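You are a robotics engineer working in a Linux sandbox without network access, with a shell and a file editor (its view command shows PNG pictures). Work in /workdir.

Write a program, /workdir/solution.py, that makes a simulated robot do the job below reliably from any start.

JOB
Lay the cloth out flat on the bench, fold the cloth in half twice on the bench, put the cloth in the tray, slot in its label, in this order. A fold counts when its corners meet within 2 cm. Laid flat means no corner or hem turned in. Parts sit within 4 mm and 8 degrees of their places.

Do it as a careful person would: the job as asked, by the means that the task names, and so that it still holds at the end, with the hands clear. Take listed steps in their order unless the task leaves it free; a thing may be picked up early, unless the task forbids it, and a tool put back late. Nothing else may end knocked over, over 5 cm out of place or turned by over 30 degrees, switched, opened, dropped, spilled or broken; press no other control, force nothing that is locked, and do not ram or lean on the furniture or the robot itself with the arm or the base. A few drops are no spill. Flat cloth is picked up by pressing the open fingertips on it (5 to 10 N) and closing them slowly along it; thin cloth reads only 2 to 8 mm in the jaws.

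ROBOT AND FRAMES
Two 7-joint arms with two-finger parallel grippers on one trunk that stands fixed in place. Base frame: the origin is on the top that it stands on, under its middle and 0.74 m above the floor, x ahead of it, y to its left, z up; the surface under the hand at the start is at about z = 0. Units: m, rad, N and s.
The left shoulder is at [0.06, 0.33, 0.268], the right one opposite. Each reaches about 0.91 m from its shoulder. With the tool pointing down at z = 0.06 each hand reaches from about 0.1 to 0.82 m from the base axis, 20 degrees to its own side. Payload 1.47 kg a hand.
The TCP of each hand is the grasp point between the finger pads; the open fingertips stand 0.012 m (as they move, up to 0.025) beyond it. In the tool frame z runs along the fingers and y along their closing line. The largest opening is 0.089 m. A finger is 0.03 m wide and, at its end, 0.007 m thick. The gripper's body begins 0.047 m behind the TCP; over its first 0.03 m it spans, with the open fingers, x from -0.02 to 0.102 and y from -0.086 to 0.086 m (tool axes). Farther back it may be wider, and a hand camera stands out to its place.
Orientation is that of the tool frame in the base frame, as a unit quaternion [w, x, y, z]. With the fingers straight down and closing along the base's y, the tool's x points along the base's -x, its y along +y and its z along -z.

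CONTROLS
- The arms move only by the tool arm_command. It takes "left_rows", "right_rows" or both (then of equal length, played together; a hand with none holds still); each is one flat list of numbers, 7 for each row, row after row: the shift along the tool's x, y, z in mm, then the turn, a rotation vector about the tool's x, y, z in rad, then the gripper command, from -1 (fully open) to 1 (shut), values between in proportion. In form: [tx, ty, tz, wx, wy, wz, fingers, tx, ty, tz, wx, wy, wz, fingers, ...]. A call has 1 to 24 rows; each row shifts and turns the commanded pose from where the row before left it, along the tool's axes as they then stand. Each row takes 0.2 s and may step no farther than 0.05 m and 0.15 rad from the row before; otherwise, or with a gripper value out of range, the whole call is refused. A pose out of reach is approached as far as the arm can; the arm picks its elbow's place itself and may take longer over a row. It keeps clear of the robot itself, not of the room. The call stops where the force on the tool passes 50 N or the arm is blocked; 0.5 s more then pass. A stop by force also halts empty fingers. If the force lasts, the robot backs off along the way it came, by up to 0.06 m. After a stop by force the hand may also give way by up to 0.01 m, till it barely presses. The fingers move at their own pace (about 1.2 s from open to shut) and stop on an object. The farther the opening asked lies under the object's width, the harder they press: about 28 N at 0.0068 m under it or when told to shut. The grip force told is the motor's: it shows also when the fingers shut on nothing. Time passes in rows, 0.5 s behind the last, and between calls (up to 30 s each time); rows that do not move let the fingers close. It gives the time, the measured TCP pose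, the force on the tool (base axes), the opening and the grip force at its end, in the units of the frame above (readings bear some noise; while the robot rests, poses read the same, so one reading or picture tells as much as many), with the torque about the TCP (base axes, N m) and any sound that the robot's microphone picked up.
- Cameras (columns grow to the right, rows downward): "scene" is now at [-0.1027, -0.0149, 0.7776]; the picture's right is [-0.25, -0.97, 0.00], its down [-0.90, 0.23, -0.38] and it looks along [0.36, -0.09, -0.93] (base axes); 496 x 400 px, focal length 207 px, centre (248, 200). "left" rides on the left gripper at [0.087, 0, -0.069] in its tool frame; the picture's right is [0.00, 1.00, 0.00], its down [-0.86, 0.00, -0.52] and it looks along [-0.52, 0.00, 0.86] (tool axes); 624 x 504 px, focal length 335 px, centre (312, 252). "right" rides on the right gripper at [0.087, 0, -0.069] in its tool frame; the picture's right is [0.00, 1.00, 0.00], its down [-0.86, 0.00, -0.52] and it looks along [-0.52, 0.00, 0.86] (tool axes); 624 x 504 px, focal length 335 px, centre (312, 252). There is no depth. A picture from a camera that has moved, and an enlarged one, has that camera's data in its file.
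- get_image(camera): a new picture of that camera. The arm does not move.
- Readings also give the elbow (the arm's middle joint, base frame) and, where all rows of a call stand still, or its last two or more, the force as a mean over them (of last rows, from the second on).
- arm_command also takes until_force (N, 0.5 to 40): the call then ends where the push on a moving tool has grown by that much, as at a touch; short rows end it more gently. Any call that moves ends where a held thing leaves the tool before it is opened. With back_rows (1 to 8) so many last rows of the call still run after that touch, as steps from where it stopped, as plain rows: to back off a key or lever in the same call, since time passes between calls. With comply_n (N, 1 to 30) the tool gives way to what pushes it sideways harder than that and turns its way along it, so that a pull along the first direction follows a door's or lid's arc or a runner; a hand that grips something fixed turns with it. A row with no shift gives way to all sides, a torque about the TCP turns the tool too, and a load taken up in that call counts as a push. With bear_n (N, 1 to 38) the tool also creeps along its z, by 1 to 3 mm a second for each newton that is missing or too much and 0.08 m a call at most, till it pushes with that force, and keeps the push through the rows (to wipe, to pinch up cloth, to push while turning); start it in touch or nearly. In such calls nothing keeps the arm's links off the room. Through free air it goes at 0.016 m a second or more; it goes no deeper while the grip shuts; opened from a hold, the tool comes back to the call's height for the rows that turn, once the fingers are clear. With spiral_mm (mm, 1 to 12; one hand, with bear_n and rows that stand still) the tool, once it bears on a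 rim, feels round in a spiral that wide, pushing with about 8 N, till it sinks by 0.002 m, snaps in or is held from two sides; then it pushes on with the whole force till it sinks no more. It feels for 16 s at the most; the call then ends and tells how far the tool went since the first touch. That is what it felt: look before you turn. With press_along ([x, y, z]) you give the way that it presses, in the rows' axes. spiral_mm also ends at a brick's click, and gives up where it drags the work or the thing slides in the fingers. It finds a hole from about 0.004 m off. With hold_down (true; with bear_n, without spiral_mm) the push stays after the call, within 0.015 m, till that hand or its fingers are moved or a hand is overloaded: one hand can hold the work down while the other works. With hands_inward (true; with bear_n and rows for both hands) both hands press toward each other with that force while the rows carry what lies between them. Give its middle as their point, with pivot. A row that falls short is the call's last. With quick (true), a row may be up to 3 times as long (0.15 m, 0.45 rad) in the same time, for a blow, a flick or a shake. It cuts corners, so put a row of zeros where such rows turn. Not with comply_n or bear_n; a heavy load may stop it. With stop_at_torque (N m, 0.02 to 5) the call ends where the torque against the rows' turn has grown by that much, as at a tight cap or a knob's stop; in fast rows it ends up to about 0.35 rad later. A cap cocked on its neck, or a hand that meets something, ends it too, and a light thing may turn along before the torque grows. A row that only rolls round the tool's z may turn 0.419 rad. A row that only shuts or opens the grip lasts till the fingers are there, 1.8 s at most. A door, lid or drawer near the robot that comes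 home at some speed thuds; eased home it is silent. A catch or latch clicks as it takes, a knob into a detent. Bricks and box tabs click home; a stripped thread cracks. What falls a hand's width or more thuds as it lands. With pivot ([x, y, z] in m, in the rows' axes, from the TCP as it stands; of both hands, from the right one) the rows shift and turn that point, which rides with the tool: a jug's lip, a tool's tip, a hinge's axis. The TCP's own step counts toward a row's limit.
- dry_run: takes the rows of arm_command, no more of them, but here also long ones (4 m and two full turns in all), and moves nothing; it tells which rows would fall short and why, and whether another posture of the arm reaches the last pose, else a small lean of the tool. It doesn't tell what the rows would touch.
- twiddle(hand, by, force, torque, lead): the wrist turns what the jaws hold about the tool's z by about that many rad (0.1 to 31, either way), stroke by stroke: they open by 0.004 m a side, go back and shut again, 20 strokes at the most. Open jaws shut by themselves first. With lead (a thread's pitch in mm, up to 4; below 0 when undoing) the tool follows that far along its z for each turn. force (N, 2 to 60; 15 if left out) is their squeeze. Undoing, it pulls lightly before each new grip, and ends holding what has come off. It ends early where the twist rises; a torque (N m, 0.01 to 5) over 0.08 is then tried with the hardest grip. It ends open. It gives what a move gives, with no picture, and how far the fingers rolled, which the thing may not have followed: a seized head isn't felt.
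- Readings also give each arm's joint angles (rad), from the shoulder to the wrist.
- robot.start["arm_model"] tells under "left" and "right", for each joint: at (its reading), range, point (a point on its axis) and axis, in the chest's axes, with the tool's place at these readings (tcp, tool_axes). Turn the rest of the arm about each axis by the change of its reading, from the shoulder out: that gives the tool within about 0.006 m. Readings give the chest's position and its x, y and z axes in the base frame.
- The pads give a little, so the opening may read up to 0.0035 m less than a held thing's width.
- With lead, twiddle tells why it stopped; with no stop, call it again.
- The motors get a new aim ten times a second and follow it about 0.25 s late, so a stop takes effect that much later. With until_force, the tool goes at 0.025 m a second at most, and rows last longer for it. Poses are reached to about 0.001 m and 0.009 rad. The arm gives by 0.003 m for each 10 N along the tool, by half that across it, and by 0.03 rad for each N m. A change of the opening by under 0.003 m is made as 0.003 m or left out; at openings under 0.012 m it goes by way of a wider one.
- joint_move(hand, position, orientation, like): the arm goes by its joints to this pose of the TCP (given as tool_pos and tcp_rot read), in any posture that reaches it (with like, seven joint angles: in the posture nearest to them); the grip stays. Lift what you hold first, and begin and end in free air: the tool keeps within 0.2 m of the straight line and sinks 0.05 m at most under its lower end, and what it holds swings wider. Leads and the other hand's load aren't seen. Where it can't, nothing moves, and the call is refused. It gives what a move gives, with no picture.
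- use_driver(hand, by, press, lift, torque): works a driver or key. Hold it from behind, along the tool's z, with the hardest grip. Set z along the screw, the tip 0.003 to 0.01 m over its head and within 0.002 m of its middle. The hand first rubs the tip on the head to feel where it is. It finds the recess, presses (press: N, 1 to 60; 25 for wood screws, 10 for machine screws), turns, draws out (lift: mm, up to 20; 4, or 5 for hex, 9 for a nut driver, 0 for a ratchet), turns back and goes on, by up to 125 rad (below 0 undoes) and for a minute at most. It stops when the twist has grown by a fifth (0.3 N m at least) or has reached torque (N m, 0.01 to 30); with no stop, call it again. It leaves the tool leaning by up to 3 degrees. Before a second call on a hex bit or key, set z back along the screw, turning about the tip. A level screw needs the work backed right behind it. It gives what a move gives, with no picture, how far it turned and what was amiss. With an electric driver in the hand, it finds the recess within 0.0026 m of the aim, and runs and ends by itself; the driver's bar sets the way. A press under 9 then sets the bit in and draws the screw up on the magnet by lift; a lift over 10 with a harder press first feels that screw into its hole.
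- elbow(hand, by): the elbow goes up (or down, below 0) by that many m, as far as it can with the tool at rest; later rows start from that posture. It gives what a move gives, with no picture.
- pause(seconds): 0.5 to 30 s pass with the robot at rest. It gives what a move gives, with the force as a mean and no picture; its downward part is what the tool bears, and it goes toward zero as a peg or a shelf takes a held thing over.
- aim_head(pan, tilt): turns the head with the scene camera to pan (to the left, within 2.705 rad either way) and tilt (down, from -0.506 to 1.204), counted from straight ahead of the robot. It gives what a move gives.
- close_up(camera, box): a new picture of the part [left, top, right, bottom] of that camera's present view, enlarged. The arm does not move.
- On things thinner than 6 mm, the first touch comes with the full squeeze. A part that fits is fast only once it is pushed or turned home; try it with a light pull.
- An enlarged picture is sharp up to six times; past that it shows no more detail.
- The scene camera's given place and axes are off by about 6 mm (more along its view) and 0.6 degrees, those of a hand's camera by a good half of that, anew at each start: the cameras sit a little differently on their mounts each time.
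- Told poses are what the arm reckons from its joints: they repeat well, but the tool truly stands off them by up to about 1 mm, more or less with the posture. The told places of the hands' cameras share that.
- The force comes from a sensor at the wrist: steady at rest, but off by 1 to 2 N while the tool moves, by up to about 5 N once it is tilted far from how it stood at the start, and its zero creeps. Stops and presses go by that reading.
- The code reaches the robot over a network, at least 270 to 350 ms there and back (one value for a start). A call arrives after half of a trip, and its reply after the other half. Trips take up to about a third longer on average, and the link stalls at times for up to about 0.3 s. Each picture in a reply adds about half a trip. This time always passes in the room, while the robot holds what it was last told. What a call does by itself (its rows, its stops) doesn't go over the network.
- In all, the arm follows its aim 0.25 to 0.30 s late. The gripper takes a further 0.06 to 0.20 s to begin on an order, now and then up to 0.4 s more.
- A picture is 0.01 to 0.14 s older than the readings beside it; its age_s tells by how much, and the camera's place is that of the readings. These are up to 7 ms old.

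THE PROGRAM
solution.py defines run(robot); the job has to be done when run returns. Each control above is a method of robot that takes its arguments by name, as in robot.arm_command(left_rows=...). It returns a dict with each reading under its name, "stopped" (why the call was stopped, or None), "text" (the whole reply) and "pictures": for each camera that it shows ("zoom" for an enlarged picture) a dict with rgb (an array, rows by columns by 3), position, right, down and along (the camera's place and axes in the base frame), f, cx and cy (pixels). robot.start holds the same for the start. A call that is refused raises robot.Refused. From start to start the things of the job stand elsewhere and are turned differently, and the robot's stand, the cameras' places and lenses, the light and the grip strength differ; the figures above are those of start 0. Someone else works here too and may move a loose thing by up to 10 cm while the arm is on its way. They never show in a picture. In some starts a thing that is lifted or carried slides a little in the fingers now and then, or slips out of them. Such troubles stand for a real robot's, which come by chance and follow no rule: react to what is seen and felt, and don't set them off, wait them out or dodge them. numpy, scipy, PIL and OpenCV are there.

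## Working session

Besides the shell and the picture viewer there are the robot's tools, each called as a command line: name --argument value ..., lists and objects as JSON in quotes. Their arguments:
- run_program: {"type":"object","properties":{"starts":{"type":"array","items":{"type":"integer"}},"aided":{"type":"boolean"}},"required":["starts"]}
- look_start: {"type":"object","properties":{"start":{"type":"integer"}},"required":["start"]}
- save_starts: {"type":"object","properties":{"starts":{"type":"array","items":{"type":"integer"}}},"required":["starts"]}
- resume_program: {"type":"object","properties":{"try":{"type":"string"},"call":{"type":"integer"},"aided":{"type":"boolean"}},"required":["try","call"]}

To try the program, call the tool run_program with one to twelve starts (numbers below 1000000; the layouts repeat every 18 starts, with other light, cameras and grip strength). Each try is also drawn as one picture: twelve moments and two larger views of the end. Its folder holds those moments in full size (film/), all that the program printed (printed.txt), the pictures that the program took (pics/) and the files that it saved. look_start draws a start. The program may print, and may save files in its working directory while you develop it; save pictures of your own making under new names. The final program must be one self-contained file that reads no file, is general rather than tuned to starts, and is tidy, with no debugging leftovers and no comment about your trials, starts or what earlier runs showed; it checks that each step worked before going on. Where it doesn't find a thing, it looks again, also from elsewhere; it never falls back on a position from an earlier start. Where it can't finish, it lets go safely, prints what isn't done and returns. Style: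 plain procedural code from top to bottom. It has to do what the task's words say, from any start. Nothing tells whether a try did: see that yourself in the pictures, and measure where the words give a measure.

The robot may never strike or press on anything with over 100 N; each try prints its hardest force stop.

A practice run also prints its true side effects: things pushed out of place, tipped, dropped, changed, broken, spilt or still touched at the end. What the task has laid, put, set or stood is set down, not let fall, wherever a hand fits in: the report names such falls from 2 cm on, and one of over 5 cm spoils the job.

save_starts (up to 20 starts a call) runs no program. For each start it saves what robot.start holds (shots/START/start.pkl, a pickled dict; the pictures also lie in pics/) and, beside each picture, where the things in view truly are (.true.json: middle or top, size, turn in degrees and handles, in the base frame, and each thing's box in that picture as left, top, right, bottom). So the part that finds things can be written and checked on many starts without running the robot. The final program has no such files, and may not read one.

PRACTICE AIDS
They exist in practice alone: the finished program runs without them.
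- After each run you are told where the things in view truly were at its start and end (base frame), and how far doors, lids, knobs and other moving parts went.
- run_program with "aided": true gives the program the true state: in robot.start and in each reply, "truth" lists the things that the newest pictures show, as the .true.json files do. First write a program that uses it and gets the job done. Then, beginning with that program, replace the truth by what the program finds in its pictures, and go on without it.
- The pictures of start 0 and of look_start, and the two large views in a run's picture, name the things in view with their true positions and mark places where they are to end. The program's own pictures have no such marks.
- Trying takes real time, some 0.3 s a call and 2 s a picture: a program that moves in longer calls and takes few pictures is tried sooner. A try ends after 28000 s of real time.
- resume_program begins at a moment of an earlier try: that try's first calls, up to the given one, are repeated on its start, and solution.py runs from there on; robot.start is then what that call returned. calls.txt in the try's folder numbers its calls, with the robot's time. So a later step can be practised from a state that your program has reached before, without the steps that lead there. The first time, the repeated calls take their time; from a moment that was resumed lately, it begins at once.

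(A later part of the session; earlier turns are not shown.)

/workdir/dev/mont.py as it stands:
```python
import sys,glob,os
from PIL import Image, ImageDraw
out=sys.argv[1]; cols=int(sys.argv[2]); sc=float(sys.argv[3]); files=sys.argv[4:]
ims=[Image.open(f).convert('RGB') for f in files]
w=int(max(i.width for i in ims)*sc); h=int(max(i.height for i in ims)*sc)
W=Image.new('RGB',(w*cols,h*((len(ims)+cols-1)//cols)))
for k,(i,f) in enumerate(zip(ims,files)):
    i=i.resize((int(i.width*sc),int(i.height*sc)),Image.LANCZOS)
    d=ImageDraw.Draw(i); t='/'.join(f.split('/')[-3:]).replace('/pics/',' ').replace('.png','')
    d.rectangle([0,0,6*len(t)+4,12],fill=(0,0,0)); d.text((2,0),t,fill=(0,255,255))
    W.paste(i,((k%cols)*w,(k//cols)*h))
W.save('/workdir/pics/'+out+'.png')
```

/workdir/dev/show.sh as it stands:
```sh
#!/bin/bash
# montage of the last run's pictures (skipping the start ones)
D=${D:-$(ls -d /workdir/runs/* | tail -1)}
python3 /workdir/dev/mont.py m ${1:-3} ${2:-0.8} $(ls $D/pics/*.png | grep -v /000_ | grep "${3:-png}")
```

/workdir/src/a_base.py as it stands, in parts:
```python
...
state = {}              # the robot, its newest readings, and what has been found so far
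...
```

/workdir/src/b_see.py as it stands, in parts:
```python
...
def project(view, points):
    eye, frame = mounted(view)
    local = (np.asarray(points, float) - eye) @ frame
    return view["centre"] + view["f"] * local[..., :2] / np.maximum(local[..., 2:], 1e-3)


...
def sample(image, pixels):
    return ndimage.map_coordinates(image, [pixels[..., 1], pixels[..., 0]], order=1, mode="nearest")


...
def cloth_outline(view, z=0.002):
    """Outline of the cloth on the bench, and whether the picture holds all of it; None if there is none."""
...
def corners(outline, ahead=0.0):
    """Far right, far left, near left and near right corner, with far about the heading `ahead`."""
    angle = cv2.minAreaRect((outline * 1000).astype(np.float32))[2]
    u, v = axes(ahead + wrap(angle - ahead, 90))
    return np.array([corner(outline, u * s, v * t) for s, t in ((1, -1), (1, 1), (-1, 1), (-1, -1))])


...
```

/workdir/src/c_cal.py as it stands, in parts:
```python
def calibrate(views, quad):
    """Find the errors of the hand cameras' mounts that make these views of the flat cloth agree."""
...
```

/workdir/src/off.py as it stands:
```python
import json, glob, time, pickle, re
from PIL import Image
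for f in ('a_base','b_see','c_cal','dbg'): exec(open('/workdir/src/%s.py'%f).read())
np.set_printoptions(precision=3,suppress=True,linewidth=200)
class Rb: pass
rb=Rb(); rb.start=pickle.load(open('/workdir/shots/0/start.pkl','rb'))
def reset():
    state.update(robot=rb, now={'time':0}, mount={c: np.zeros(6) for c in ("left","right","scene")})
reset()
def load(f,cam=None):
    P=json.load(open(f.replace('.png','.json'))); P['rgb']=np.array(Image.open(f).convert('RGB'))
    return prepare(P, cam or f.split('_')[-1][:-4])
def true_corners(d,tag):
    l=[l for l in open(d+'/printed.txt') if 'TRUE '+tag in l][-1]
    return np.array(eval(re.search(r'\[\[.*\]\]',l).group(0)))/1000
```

View /workdir/pics/m.png

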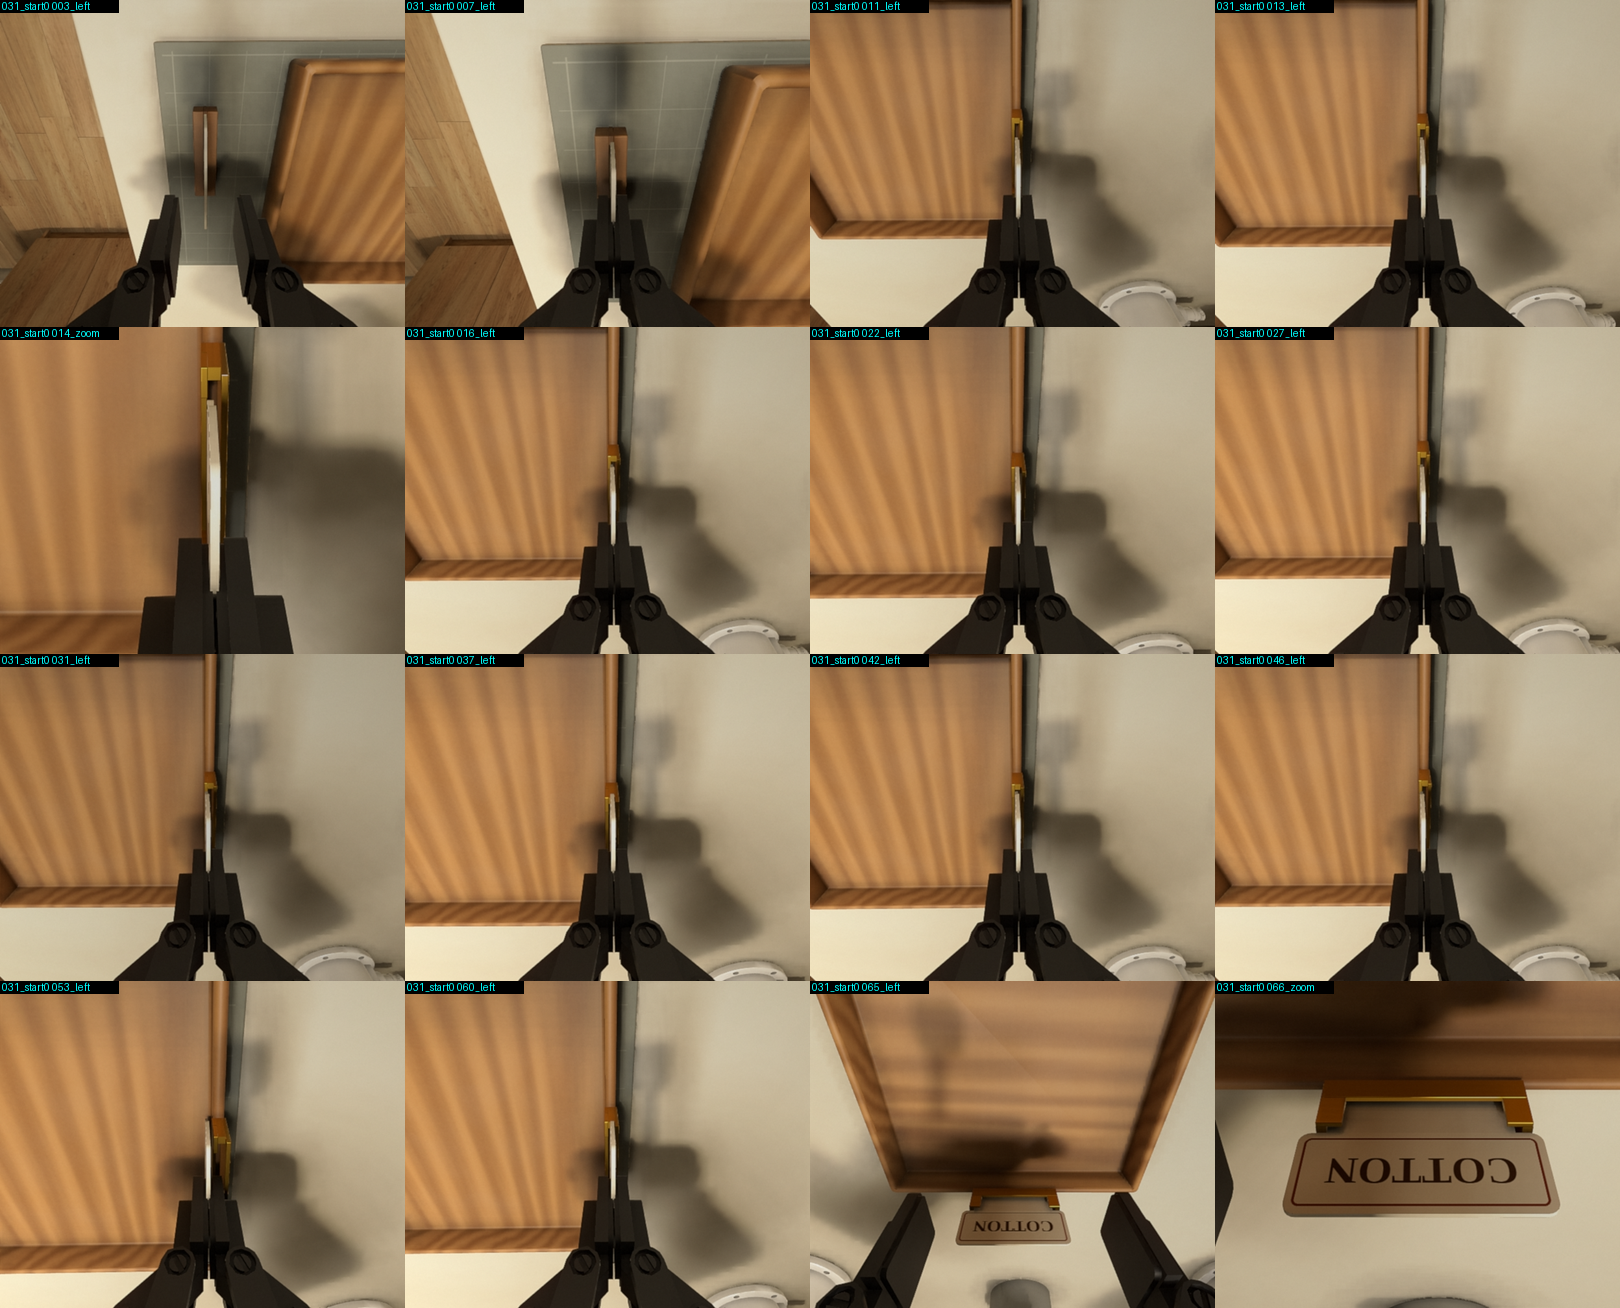

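```bash
cd /workdir; D=runs/023_start0 bash dev/show.sh 4 0.6; cut -c1-200 runs/023_start0/printed.txt
```

```text
  go left t=31.4 [ 0.5104 -0.2148  0.12  ] err mm [ 0.2 -0.2  2. ] rot 0.004 F [-0.3, 0.0, 0.2] w 0.03 0.1
  go right t=31.4 [ 0.5046 -0.4459  0.12  ] err mm [0.9 0.5 0.6] rot 0.003 F [0.0, 0.1, 0.2] w 0.0297 0.1
  go left t=33.4 [ 0.5104 -0.2148  0.035 ] err mm [ 0.3  0.3 -1.4] rot 0.004 F [-0.3, 0.1, 0.1] w 0.03 0.0
  go right t=33.4 [ 0.5046 -0.4459  0.035 ] err mm [ 0.2 -0.2  0.8] rot 0.003 F [0.1, 0.2, 0.2] w 0.0297 0.0
stopped: stopped in row 5 (left hand): the force on the tool changed by as much
   touch left t=35.2 [0.5103, -0.2154, 0.0262] F [-0.3, -0.1, 0.8] w 0.0304 0.1
stopped: stopped in row 5 (right hand): the force on the tool changed by as muc
   touch right t=37.1 [0.5052, -0.4461, 0.0263] F [0.2, 0.2, 0.9] w 0.0297 0.0
   shut left t=50.0 [0.5114, -0.2175, 0.0261] F [0.3, -1.3, 6.2] w 0.0023 4.3
   shut right t=50.0 [0.5062, -0.4459, 0.0259] F [0.5, 1.6, 6.7] w 0.002 8.8
   carry left t=54.4 [0.4258, -0.198, 0.3139] F [-0.4, -0.3, -0.2] w 0.0023 4.2
   carry right t=54.4 [0.4943, -0.4129, 0.3139] F [0.0, 0.3, 0.0] w 0.002 8.5
open 0.14 top 0.300 C [[502, -417, 278], [429, -192, 277], [385, -175, 27], [479, -431, 40]] sides [237.0, 254.0, 273.0, 240.0] {}
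   carry left t=60.9 [0.3396, -0.2256, 0.1099] F [-0.5, -0.3, -0.3] w 0.0023 4.0
   carry right t=60.9 [0.4094, -0.4395, 0.1111] F [-0.1, 0.2, 0.2] w 0.002 8.7
pic a left open 0.49 top 0.096 C [[417, -444, 75], [343, -219, 73], [370, -174, 1], [447, -442, 1]] sides [237.0, 89.0, 279.0, 80.0] {}
   carry left t=64.5 [0.3729, -0.2012, 0.0419] F [-0.5, -0.3, 0.0] w 0.0023 4.2
   carry right t=64.5 [0.4345, -0.4185, 0.0416] F [0.0, 0.1, 0.4] w 0.002 8.5
pic a left open 0.48 top 0.028 C [[442, -423, 6], [376, -195, 5], [373, -170, 2], [445, -443, 1]] sides [237.0, 25.0, 282.0, 21.0] {}
   carry left t=67.2 [0.3741, -0.2094, 0.0294] F [0.1, -0.2, 0.2] w 0.0023 4.4
   carry right t=67.2 [0.4325, -0.4093, 0.0287] F [0.2, -0.1, 0.3] w 0.002 8.3
pic a left open 0.48 top 0.020 C [[442, -419, 1], [376, -196, 2], [373, -170, 2], [445, -443, 1]] sides [233.0, 26.0, 282.0, 24.0] {}
   press left t=69.9 [0.3747, -0.2099, 0.0264] F [-1.0, -0.1, 4.6] w 0.0023 3.8
   press right t=69.9 [0.4334, -0.4098, 0.0264] F [-1.0, 0.2, 4.3] w 0.002 8.7
   open left t=71.5 [0.3722, -0.1998, 0.027] F [-0.1, -1.1, 3.1] w 0.029 0.1
   open right t=71.5 [0.4356, -0.42, 0.0267] F [-0.1, 0.8, 2.6] w 0.029 0.1
   rel left t=73.2 [0.3717, -0.1989, 0.0752] F [-0.3, -0.4, 0.1] w 0.0297 0.0
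   rel right t=73.2 [0.4347, -0.4198, 0.0754] F [-0.1, 0.0, 0.0] w 0.0297 0.0
pic a left open 0.49 top 0.018 C [[453, -443, 1], [374, -171, 2], [372, -167, 1], [447, -447, 1]] sides [283.0, 5.0, 290.0, 7.0] {}
  go left t=76.4 [0.4 0.  0.2] err mm [-0.9 -0.2  0.4] rot 0.000 F [-0.1, -0.2, 0.3] w 0.0297 0.0
  go right t=76.4 [ 0.47 -0.33  0.3 ] err mm [-1.2  0.   0.7] rot 0.006 F [0.0, 0.0, 0.1] w 0.0888 0.1
pic q right open 0.49 top 0.018 C [[453, -443, 1], [374, -171, 2], [372, -167, 1], [447, -447, 1]] sides [283.0, 5.0, 290.0, 7.0] {}
   quad [[453, -438], [375, -168], [233, -206], [325, -489]] [282.0, 147.0, 298.0, 138.0]
```

View /workdir/pics/m.png

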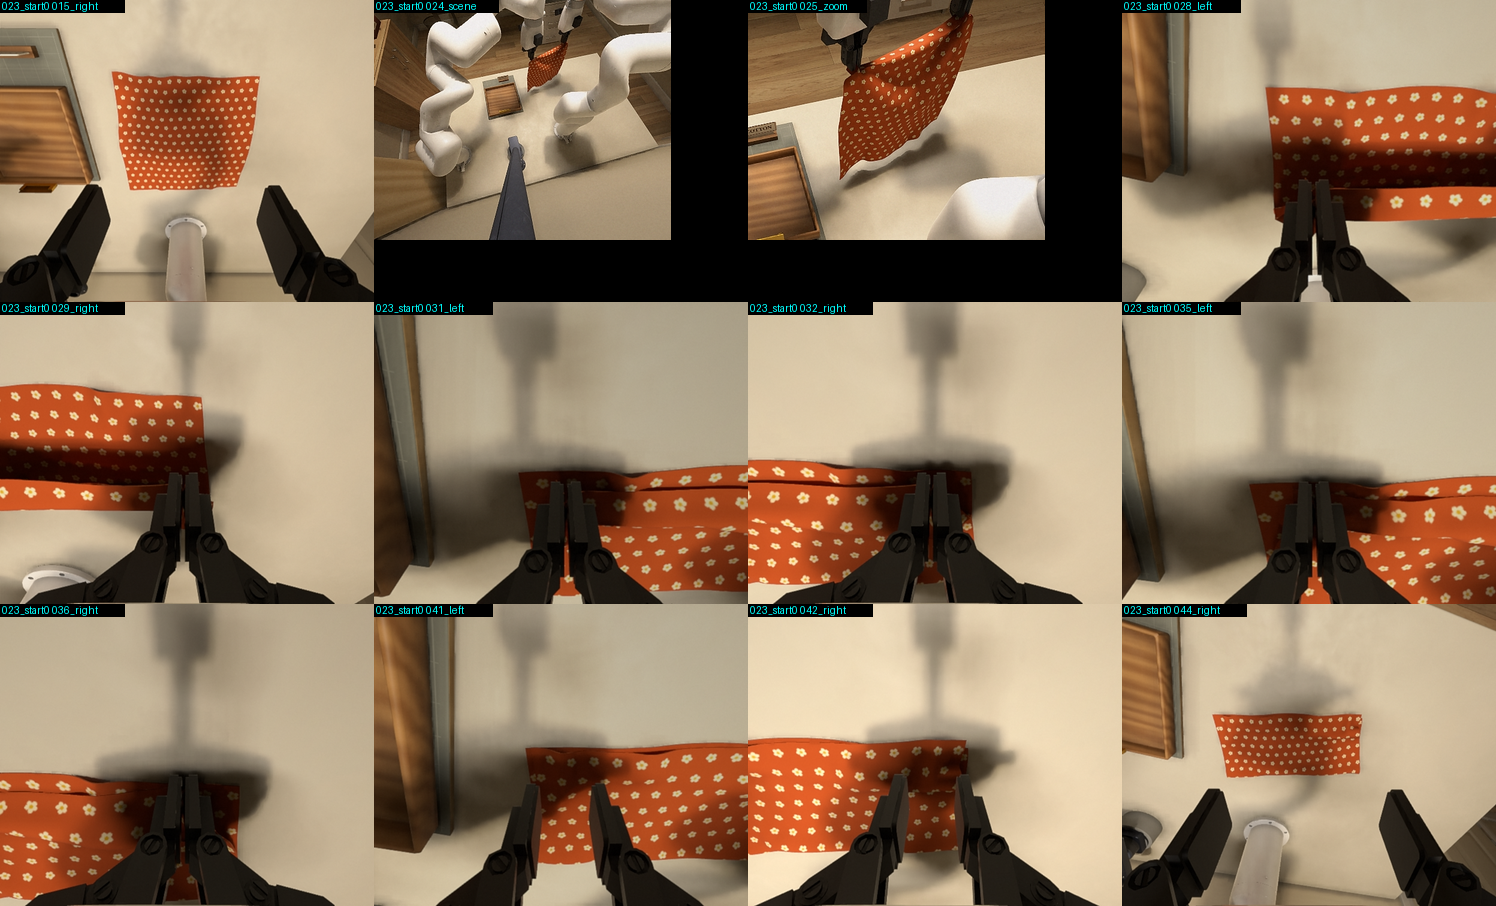

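```bash
cd /workdir/src; cat > /workdir/dev/col.py <<'E'
exec(open('/workdir/src/off.py').read())
def stat(v,x0,x1,y0,y1,z):
    P=np.stack(np.meshgrid(np.linspace(x0,x1,20),np.linspace(y0,y1,20),[z]),-1).reshape(-1,3)
    uv=project(v,P); H,W=v['rgb'].shape[:2]
    ok=(uv[:,0]>2)&(uv[:,0]<W-2)&(uv[:,1]>2)&(uv[:,1]<H-2)
    if ok.sum()<5: return '-'
    c=np.stack([sample(v['rgb'][...,k],uv[ok]) for k in range(3)],1)+4
    rg=np.log(c[:,0]/c[:,1]); rb=np.log(c[:,0]/c[:,2])
    return '%.2f..%.2f|%.2f..%.2f'%(*np.percentile(rg,[5,95]),*np.percentile(rb,[5,95]))
for i in range(18):
    dy=0.4 if i==3 else 0
    for cam in ('left','scene'):
        v=load(f'/workdir/shots/{i}/pics/000_{cam}.png')
        c=v['rgb'].reshape(-1,3)+4; b=c[c[:,1]>np.percentile(c[:,1],70)]
        print(i,cam,'white %.2f %.2f'%(np.median(np.log(b[:,0]/b[:,1])),np.median(np.log(b[:,0]/b[:,2]))),'tray',stat(v,.30,.46,-.07+dy,.09+dy,.014),'board',stat(v,.525,.575,.04+dy,.11+dy,.009),'bench',stat(v,.35,.6,-.2+dy,-.14+dy,0))
E
python3 /workdir/dev/col.py; cd /workdir;  python3 dev/mont.py m 4 0.8 shots/{2,3,5,13}/pics/000_scene.png runs/029_start{1,3,7,11}/pics/002_left.png
```

```text
0 left white 0.07 0.23 tray 0.29..0.36|0.65..0.77 board 0.04..0.05|0.21..0.23 bench 0.05..0.07|0.20..0.23
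0 scene white 0.09 0.25 tray 0.32..0.43|0.73..0.98 board 0.05..0.08|0.23..0.28 bench 0.08..0.09|0.24..0.26
1 left white 0.03 0.14 tray 0.23..0.32|0.53..0.67 board -0.02..-0.00|0.11..0.13 bench 0.02..0.03|0.12..0.14
1 scene white 0.14 0.32 tray 0.38..0.48|0.83..1.07 board 0.09..0.21|0.28..0.46 bench 0.12..0.14|0.29..0.32
2 left white 0.10 0.34 tray 0.39..0.47|0.82..0.97 board 0.14..0.16|0.39..0.42 bench 0.08..0.12|0.31..0.36
2 scene white -0.01 0.13 tray 0.21..0.32|0.59..0.89 board -0.06..0.11|0.08..0.37 bench -0.03..-0.00|0.10..0.13
3 left white 0.05 0.18 tray 0.27..0.33|0.60..0.71 board 0.03..0.04|0.17..0.19 bench 0.05..0.07|0.16..0.21
3 scene white 0.03 0.13 tray 0.27..0.36|0.63..0.84 board 0.01..0.03|0.12..0.16 bench 0.03..0.04|0.13..0.15
4 left white 0.10 0.28 tray 0.30..0.40|0.69..0.88 board 0.05..0.07|0.25..0.27 bench 0.09..0.11|0.27..0.29
4 scene white 0.07 0.21 tray 0.32..0.40|0.74..0.94 board 0.02..0.04|0.19..0.21 bench 0.06..0.07|0.21..0.23
5 left white 0.02 0.18 tray 0.23..0.31|0.61..0.75 board -0.00..0.01|0.18..0.21 bench 0.01..0.02|0.17..0.20
5 scene white 0.05 0.18 tray 0.29..0.38|0.68..0.91 board 0.02..0.04|0.17..0.20 bench 0.04..0.05|0.17..0.19
6 left white 0.08 0.27 tray 0.29..0.36|0.67..0.81 board 0.03..0.05|0.23..0.25 bench 0.07..0.08|0.25..0.27
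6 scene white 0.04 0.20 tray 0.26..0.34|0.65..0.84 board -0.02..0.02|0.15..0.21 bench 0.03..0.05|0.18..0.21
7 left white 0.06 0.18 tray 0.27..0.36|0.55..0.74 board 0.02..0.05|0.14..0.17 bench 0.05..0.07|0.15..0.19
7 scene white 0.07 0.17 tray 0.31..0.40|0.66..0.87 board 0.03..0.05|0.15..0.20 bench 0.06..0.07|0.17..0.19
8 left white 0.04 0.15 tray 0.25..0.36|0.57..0.79 board 0.00..0.02|0.13..0.15 bench 0.03..0.04|0.13..0.16
8 scene white 0.03 0.16 tray 0.26..0.37|0.66..0.93 board -0.03..0.40|0.11..1.09 bench 0.01..0.03|0.14..0.16
9 left white 0.10 0.28 tray 0.31..0.39|0.66..0.83 board 0.06..0.08|0.24..0.28 bench 0.09..0.11|0.26..0.29
9 scene white 0.09 0.24 tray 0.33..0.42|0.73..0.97 board 0.05..0.07|0.21..0.23 bench 0.09..0.10|0.24..0.25
10 left white 0.05 0.22 tray 0.26..0.32|0.61..0.74 board 0.01..0.02|0.19..0.21 bench 0.04..0.06|0.20..0.22
10 scene white 0.05 0.20 tray 0.29..0.37|0.69..1.03 board 0.01..0.43|0.18..1.08 bench 0.05..0.07|0.20..0.22
11 left white 0.09 0.26 tray 0.29..0.35|0.65..0.76 board 0.04..0.06|0.24..0.27 bench 0.08..0.10|0.24..0.27
11 scene white 0.04 0.18 tray 0.27..0.36|0.65..0.87 board -0.00..0.02|0.16..0.19 bench 0.04..0.05|0.17..0.19
12 left white 0.06 0.22 tray 0.28..0.36|0.66..0.85 board 0.02..0.04|0.20..0.22 bench 0.05..0.07|0.20..0.25
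12 scene white 0.04 0.21 tray 0.29..0.39|0.70..1.04 board -0.00..0.04|0.18..0.24 bench 0.04..0.06|0.21..0.24
13 left white 0.01 0.16 tray 0.23..0.32|0.57..0.79 board -0.02..-0.01|0.13..0.15 bench 0.01..0.02|0.15..0.17
13 scene white 0.06 0.20 tray 0.30..0.39|0.69..0.95 board 0.01..0.03|0.17..0.19 bench 0.05..0.06|0.19..0.21
14 left white 0.06 0.22 tray 0.26..0.36|0.62..0.82 board 0.02..0.03|0.19..0.21 bench 0.05..0.06|0.20..0.23
14 scene white 0.08 0.25 tray 0.32..0.40|0.73..0.95 board 0.03..0.05|0.22..0.25 bench 0.07..0.08|0.24..0.25
15 left white 0.06 0.27 tray 0.28..0.35|0.68..0.81 board 0.04..0.05|0.26..0.29 bench 0.06..0.08|0.25..0.29
15 scene white 0.08 0.25 tray 0.30..0.41|0.74..0.98 board 0.04..0.09|0.24..0.31 bench 0.07..0.08|0.24..0.26
16 left white 0.09 0.24 tray 0.29..0.39|0.64..0.84 board 0.04..0.06|0.20..0.24 bench 0.07..0.09|0.23..0.26
16 scene white 0.11 0.29 tray 0.34..0.44|0.76..1.11 board 0.07..0.20|0.27..0.45 bench 0.11..0.12|0.29..0.30
17 left white 0.07 0.24 tray 0.29..0.40|0.66..0.91 board 0.02..0.05|0.21..0.24 bench 0.06..0.08|0.22..0.25
17 scene white -0.03 0.11 tray 0.21..0.30|0.57..0.84 board -0.08..-0.06|0.07..0.11 bench -0.04..-0.02|0.10..0.12
```

View /workdir/pics/m.png

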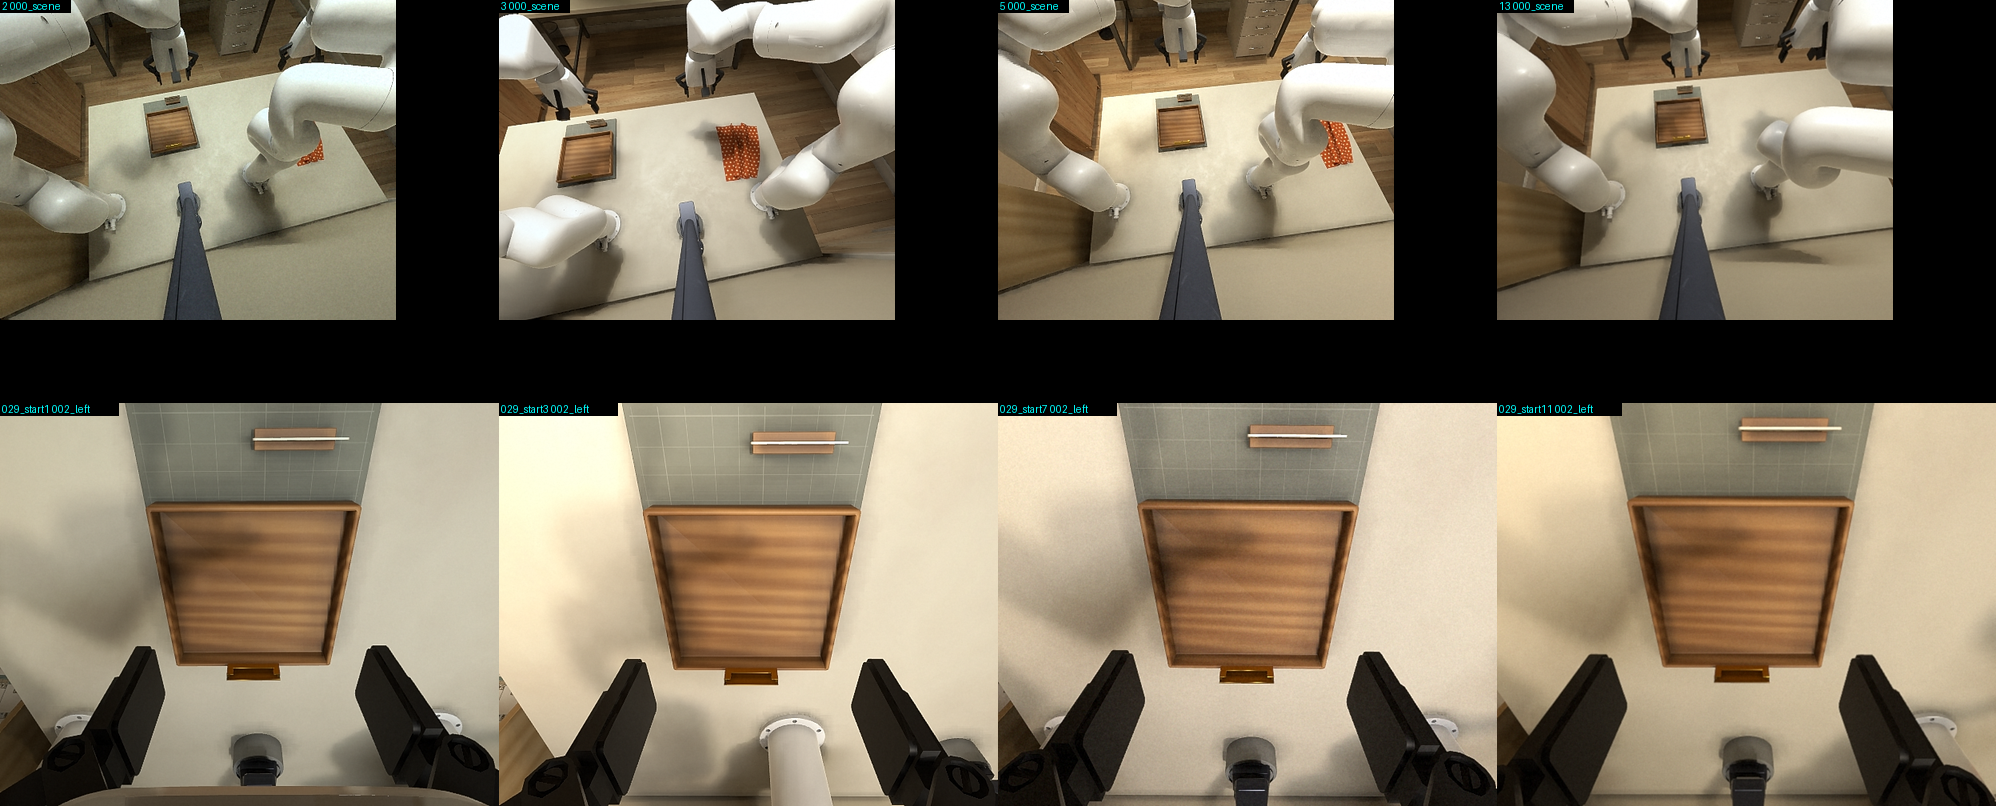

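```bash
cd /workdir; python3 - <<'E'
from PIL import Image
import json,numpy as np,pickle
from scipy.spatial.transform import Rotation as R
W=Image.new('RGB',(1600,1200))
fs=['runs/029_start1/pics/002_left.png','runs/029_start11/pics/002_left.png','runs/030_start0/pics/005_left.png']
for k,f in enumerate(fs):
    im=Image.open(f).convert('RGB').point(lambda v:int(255*(v/255)**0.5))
    W.paste(im.crop((110,290,243,390)).resize((532,400),Image.BICUBIC),(k*533,0))
    W.paste(im.crop((420,290,553,390)).resize((532,400),Image.BICUBIC),(k*533,400))
    W.paste(im.crop((0,280,300,504)).resize((532,400),Image.BICUBIC),(k*533,800))
W.save('pics/m.png')
for i in range(6):
  s=pickle.load(open(f'shots/{i}/start.pkl','rb'))
  for h in ('left','right'):
    P=s['pictures'][h]; w,x,y,z=s[h+'_tcp_rot']; M=R.from_quat([x,y,z,w]).as_matrix()
    print(i,h,(M.T@(np.array(P['position'])-s[h+'_tool_pos'])*1000).round(1),(M.T@P['along']).round(3),(M.T@P['right']).round(3),P['f'],P['cx'],P['cy'],s[h+'_grip_width'])
E
```

```text
0 left [ 86.4   0.2 -68.5] [-0.519  0.002  0.855] [ 0.002  1.    -0.001] 335.3 312.0 252.0 0.0888
0 right [ 87.5  -0.2 -69.4] [-0.518  0.002  0.856] [ 0.002  1.    -0.001] 335.3 312.0 252.0 0.0888
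1 left [ 86.    0.  -68.9] [-0.516  0.     0.857] [ 0.  1. -0.] 335.3 312.0 252.0 0.0889
1 right [ 87.2   0.2 -69.6] [-0.516  0.001  0.857] [ 0.001  1.    -0.001] 335.3 312.0 252.0 0.0889
2 left [ 86.6   0.7 -68.8] [-0.517 -0.001  0.856] [0.001 1.    0.002] 335.3 312.0 252.0 0.0888
2 right [ 86.7  -0.4 -69.5] [-0.517 -0.     0.856] [0. 1. 0.] 335.3 312.0 252.0 0.0888
3 left [ 86.2  -0.2 -69. ] [-0.518 -0.     0.856] [-0.001  1.    -0.   ] 335.3 312.0 252.0 0.0888
3 right [ 86.9   0.2 -69.1] [-0.519  0.     0.855] [ 0.001  1.    -0.   ] 335.3 312.0 252.0 0.0888
4 left [ 87.3  -0.7 -69.1] [-0.517 -0.     0.856] [-0.001  1.    -0.   ] 335.3 312.0 252.0 0.0889
4 right [ 86.1   0.3 -69.3] [-0.516  0.001  0.857] [-0.     1.    -0.001] 335.3 312.0 252.0 0.0889
5 left [ 86.1   0.5 -68.7] [-0.516  0.001  0.856] [-0.     1.    -0.001] 335.3 312.0 252.0 0.0888
5 right [ 87.1  -0.4 -69.6] [-0.517  0.     0.856] [-0.001  1.    -0.001] 335.3 312.0 252.0 0.0888
```

View /workdir/pics/m.png

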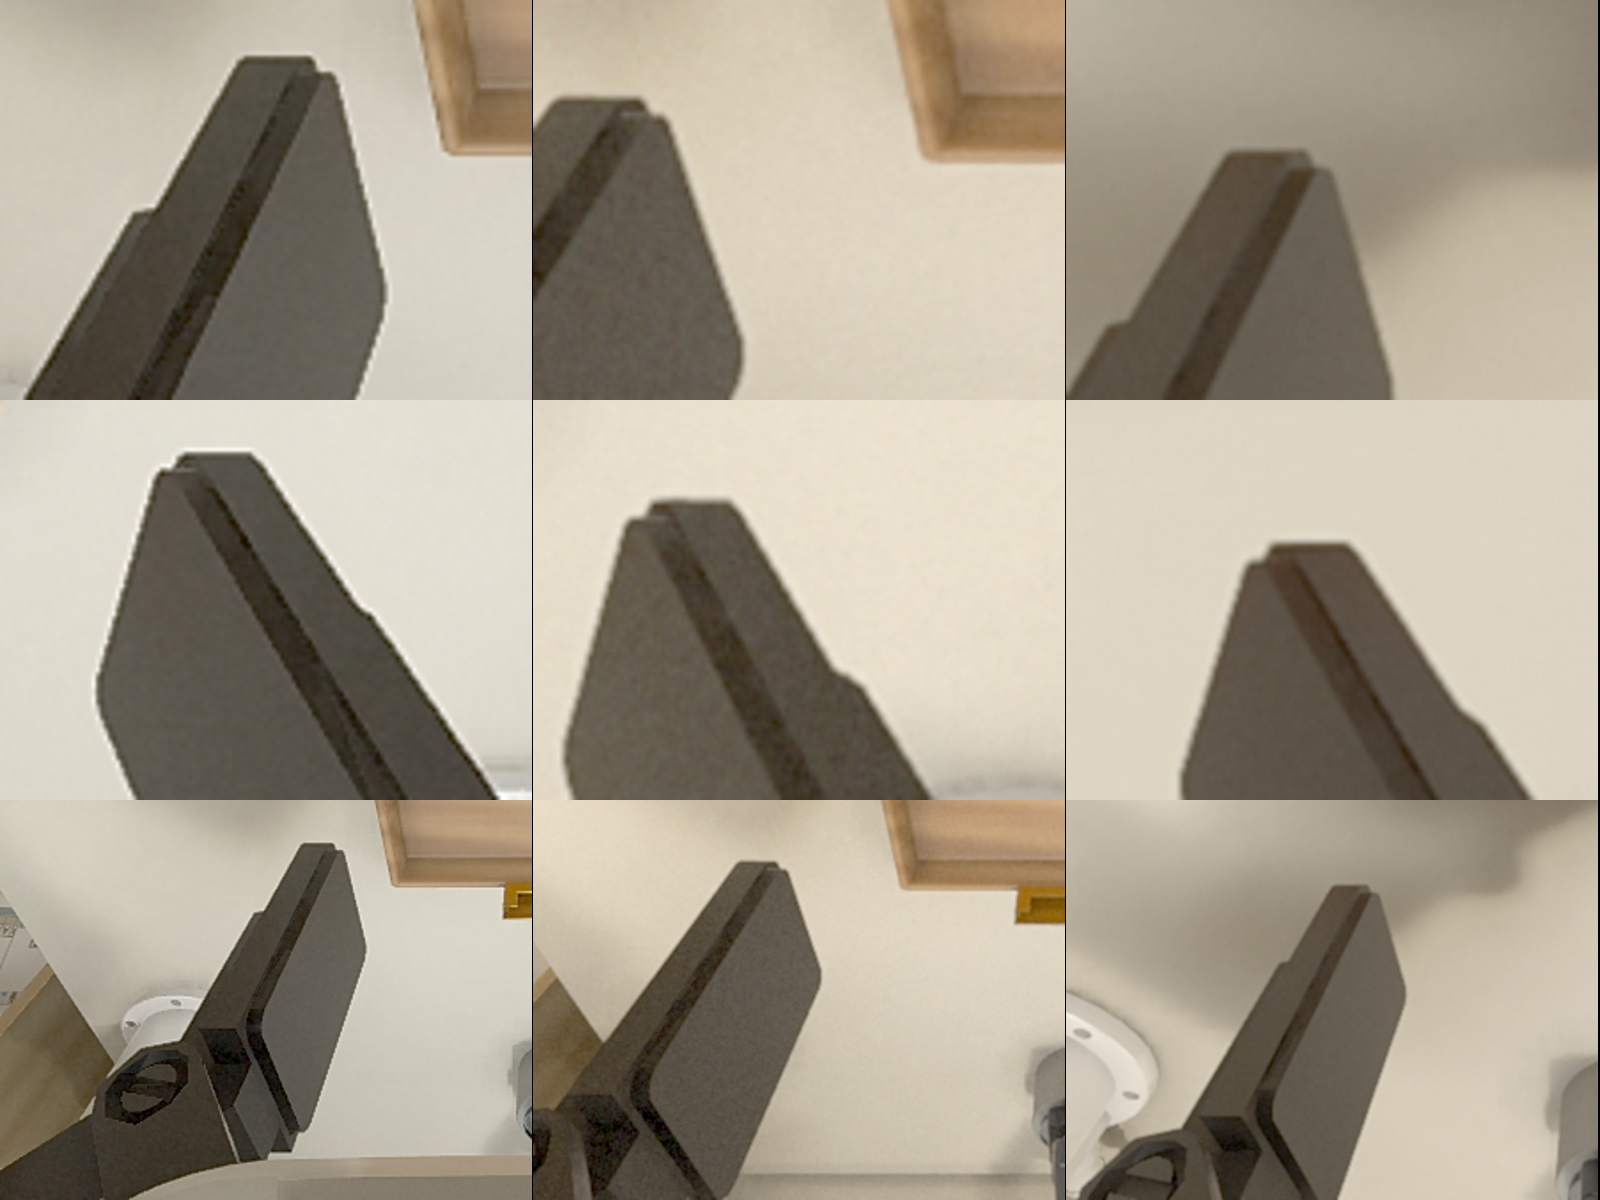

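```bash
cd /workdir/src; cat > /workdir/dev/fing.py <<'E'
exec(open('/workdir/src/off.py').read())
def edge_distance(mask):
    inside, outside = (cv2.distanceTransform(m.astype(np.uint8), cv2.DIST_L2, 0) for m in (mask, ~mask))
    return cv2.GaussianBlur(np.where(mask, 0.5 - inside, outside - 0.5), (0, 0), 0.8)
C=np.array([[0,1,0],[-0.8559,0,-0.5171],[-0.5171,0,0.8559]]).T
def fmap(f):
    v=load(f); g=v['rgb'][...,1]
    v['eye']=np.array([0.0866,0,-0.0691]); v['frame']=Rotation.from_matrix(C).as_matrix(); v['camera']='left'
    m=g<0.36*np.percentile(g,80)
    return v,edge_distance(m)
def pts(c):
    a,zt,yo,ap,yp,zp=c
    E=[((a,yo-.005,zt),(a,yo-.001,zt),5),((a,yo,zt-.002),(a,yo,zt-.014),12),((ap-.005,yp,zp),(-ap+.005,yp,zp),14),((-ap,yp,zp-.006),(-ap,yp,zp-.034),18)]
    P=np.concatenate([np.linspace(p,q,n) for p,q,n in E])
    return np.r_[P,P*[1,-1,1]]
fs=[f'/workdir/runs/029_start{s}/pics/{n}' for s in (1,3,7,11) for n in ('002_left.png',)]+[sorted(glob.glob(f'/workdir/runs/029_start{s}/pics/*_right.png'))[k] for s in (1,3,7,11) for k in (1,3)]+['/workdir/runs/030_start0/pics/002_left.png','/workdir/runs/030_start0/pics/005_left.png']
M=[fmap(f) for f in fs]
spread=np.array([.004]*3+[.006]*3)
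def r1(e,c,k):
    state['mount']['left']=e
    return np.r_[sample(M[k][1],project(M[k][0],pts(c))),0.5*e/spread]
c=np.array([.015,.012,.0535,.014,.0444,.011])
E=[least_squares(r1,np.zeros(6),args=(c,k),x_scale=spread,loss='soft_l1').x for k in range(len(M))]
def full(x): return np.array([x[0],.012,x[1],x[2],.0444,x[3]])
def rall(x): return np.concatenate([r1(x[4+6*k:10+6*k],full(x),k) for k in range(len(M))])
s=least_squares(rall,np.r_[c[[0,2,3,5]],np.ravel(E)],x_scale=0.003,loss='soft_l1',f_scale=0.5)
print(full(s.x)*1000)
E=s.x[4:].reshape(-1,6)
for k,f in enumerate(fs): print(f[14:],(E[k]*1000).round(1),r1(E[k],full(s.x),k)[:-6].std().round(2))
print(E.mean(0)*1000,E.std(0)*1000)
W=[]
for k in (0,3,5,12):
    state['mount']['left']=E[k]; im=cv2.resize(M[k][0]['rgb'].astype(np.uint8)[280:],None,fx=2,fy=2)
    for p in project(M[k][0],pts(full(s.x))): cv2.circle(im,(int(p[0]*2+.5),int((p[1]-280)*2+.5)),1,(0,255,0),-1)
    W.append(im)
Image.fromarray(np.concatenate(W[:3])).save('/workdir/pics/m.png')
E
python3 /workdir/dev/fing.py
```

```text
[23.772 12.    51.074  6.706 44.4   13.134]
029_start1/pics/002_left.png [-4.2 -5.6 -7.4 -6.8 -2.8  3.4] 0.15
029_start3/pics/002_left.png [-2.3 -9.9 -4.5 -2.8  0.2  0.1] 0.12
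029_start7/pics/002_left.png [ 0.5 -6.2 -0.3 -4.8  1.  -6.5] 0.12
029_start11/pics/002_left.png [ 5.3 -6.8  5.4 -6.2  3.1 -2.4] 1.49
029_start1/pics/005_right.png [-0.8 -8.7  1.9 -7.8  2.  -0.5] 2.6
029_start1/pics/015_right.png [-1.1 -7.1  1.4 10.7  3.4 -3.4] 0.24
029_start3/pics/005_right.png [ -22.2   18.7  -61.7  300.4  183.2 -124.2] 3.52
029_start3/pics/014_right.png [-1.1 -8.7 -1.   1.  -1.3  2.6] 0.2
029_start7/pics/005_right.png [  1.4  -8.4  -4.1 -12.    0.3  -3.5] 1.48
029_start7/pics/015_right.png [ 1.8 -7.9 -4.2 -6.7 -2.5 -3.4] 0.11
029_start11/pics/005_right.png [ -0.1 -10.6  -6.9 -15.1  -2.3   1.3] 4.48
029_start11/pics/015_right.png [-0.1 -8.  -7.8 11.4 -1.3 -0.1] 0.26
030_start0/pics/002_left.png [-2.3 -9.6  1.3  9.3 -0.1  5.4] 0.32
030_start0/pics/005_left.png [-2.3 -9.8  1.5  5.1 -0.6  4.4] 0.28
[-1.977 -6.317 -6.161 19.693 13.016 -9.062] [ 6.03   7.085 15.872 78.278 47.242 32.09 ]
```

View /workdir/pics/m.png

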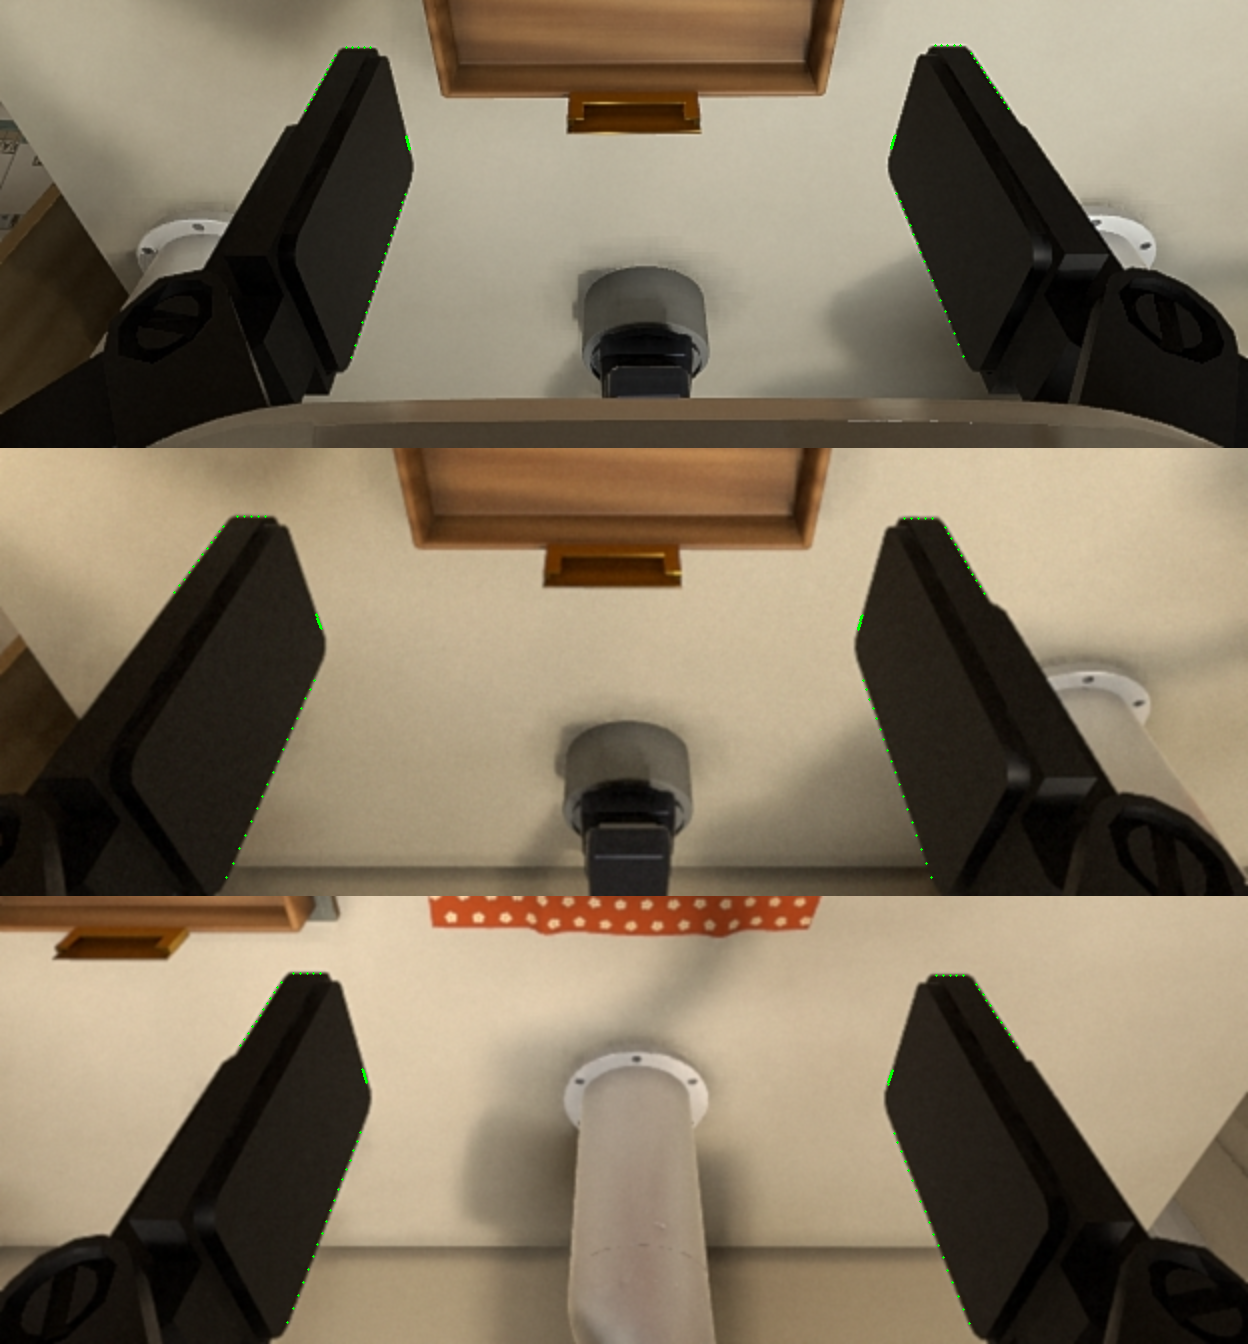

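```bash
cd /workdir/dev; python3 - <<'E'
s=open('fing.py').read()
s=s.replace("((ap-.005,yp,zp),(-ap+.005,yp,zp),14)","((.009,yp,zp),(-.008,yp,zp),14)").replace("for k in (1,3)]","for k in (2,3,4)]").replace("(-ap,yp,zp-.034)","(-ap,yp,zp-.028)")
s=s.replace("def full(x): return np.array([x[0],.012,x[1],x[2],.0444,x[3]])","def full(x): return np.array([.015,x[0],x[1],x[2],.0444,x[3]])").replace("c[[0,2,3,5]]","c[[1,2,3,5]]")
s=s.replace("fs=[f","fs0=[f").replace("M=[fmap","fs=[f for f in fs0 if not re.search('/00[5-9]_right',f)]\nM=[fmap").replace("(0,3,5,12)","(0,3,5)")
open('fing.py','w').write(s)
E
python3 fing.py; grep "cal" /dev/null; cat > /tmp/c.py <<'E'
exec(open('/workdir/src/off.py').read())
def dbg(*a): pass
for s in (1,3,7,11):
    d=f'/workdir/runs/029_start{s}'; reset()
    fs=sorted(f for f in glob.glob(d+'/pics/*.png') if int(f.split('/')[-1][:3])>12)
    V=[load(f) for f in fs]
    calibrate(V,corners(cloth_outline(V[0])[0]))
    print(s,[f[-13:] for f in fs],state['mount']['left']*1000,state['mount']['right']*1000)
E
python3 /tmp/c.py
```

```text
[15.    10.379 51.601 14.544 44.4   10.731]
029_start1/pics/002_left.png [-4.5  2.5 -5.4 -7.2 -1.2  3.1] 0.18
029_start3/pics/002_left.png [-2.4 -2.2 -2.4 -6.5  1.1  0.4] 0.19
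029_start7/pics/002_left.png [ 0.6  1.6  1.8 -8.7  0.3 -6.4] 0.16
029_start11/pics/002_left.png [ 5.6  1.2  7.6 -8.   0.6 -2.1] 0.22
029_start1/pics/015_right.png [-1.   0.5  3.7  5.3  2.5 -3.4] 0.19
029_start1/pics/017_right.png [-0.6  1.6  3.1 15.   0.9  0.4] 0.25
029_start3/pics/014_right.png [-1.3 -0.8  1.1 -2.   0.5  2.3] 0.22
029_start3/pics/017_right.png [-1.3  0.3  0.7  8.5  1.   2.2] 0.23
029_start7/pics/015_right.png [ 1.8  0.2 -2.3 -6.9 -2.5 -3.4] 0.14
029_start7/pics/017_right.png [ 1.6  0.1 -2.3 -8.6 -0.8 -3.1] 0.19
029_start11/pics/015_right.png [-0.1 -0.2 -5.7  8.8 -1.4 -0.7] 0.24
029_start11/pics/017_right.png [ 0.7  1.4 -6.3 22.  -6.6  2.6] 0.39
030_start0/pics/002_left.png [-2.2 -2.2  3.7  1.8 -0.9  5.6] 0.34
030_start0/pics/005_left.png [-2.2 -1.8  3.6  4.1 -2.2  4. ] 0.27
[-0.392  0.151  0.074  1.255 -0.613  0.114] [2.335 1.436 4.047 9.424 2.149 3.289]
1 ['015_right.png', '017_right.png', '020_right.png', '/022_left.png', '/025_left.png'] [-3.029  3.318 -5.86  -3.099 -5.797  4.879] [-0.721  1.829  3.802 10.781  1.492  0.275]
3 ['014_right.png', '017_right.png', '020_right.png', '/022_left.png', '/025_left.png'] [-0.395  0.575 -3.736  7.751 -9.291  1.655] [-1.369  0.842  0.008  6.309 -0.25   3.327]
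7 ['015_right.png', '017_right.png', '020_right.png', '/022_left.png', '/025_left.png'] [ 0.645  0.433  0.449 -7.463  3.405 -9.728] [ 2.263  1.525 -2.887  2.574 -3.368 -6.08 ]
11 ['015_right.png', '017_right.png', '020_right.png', '/022_left.png', '/025_left.png'] [  4.198  -0.076   7.13  -13.009   9.872  -6.763] [-1.359 -0.865 -6.218  1.091  4.86  -3.993]
```

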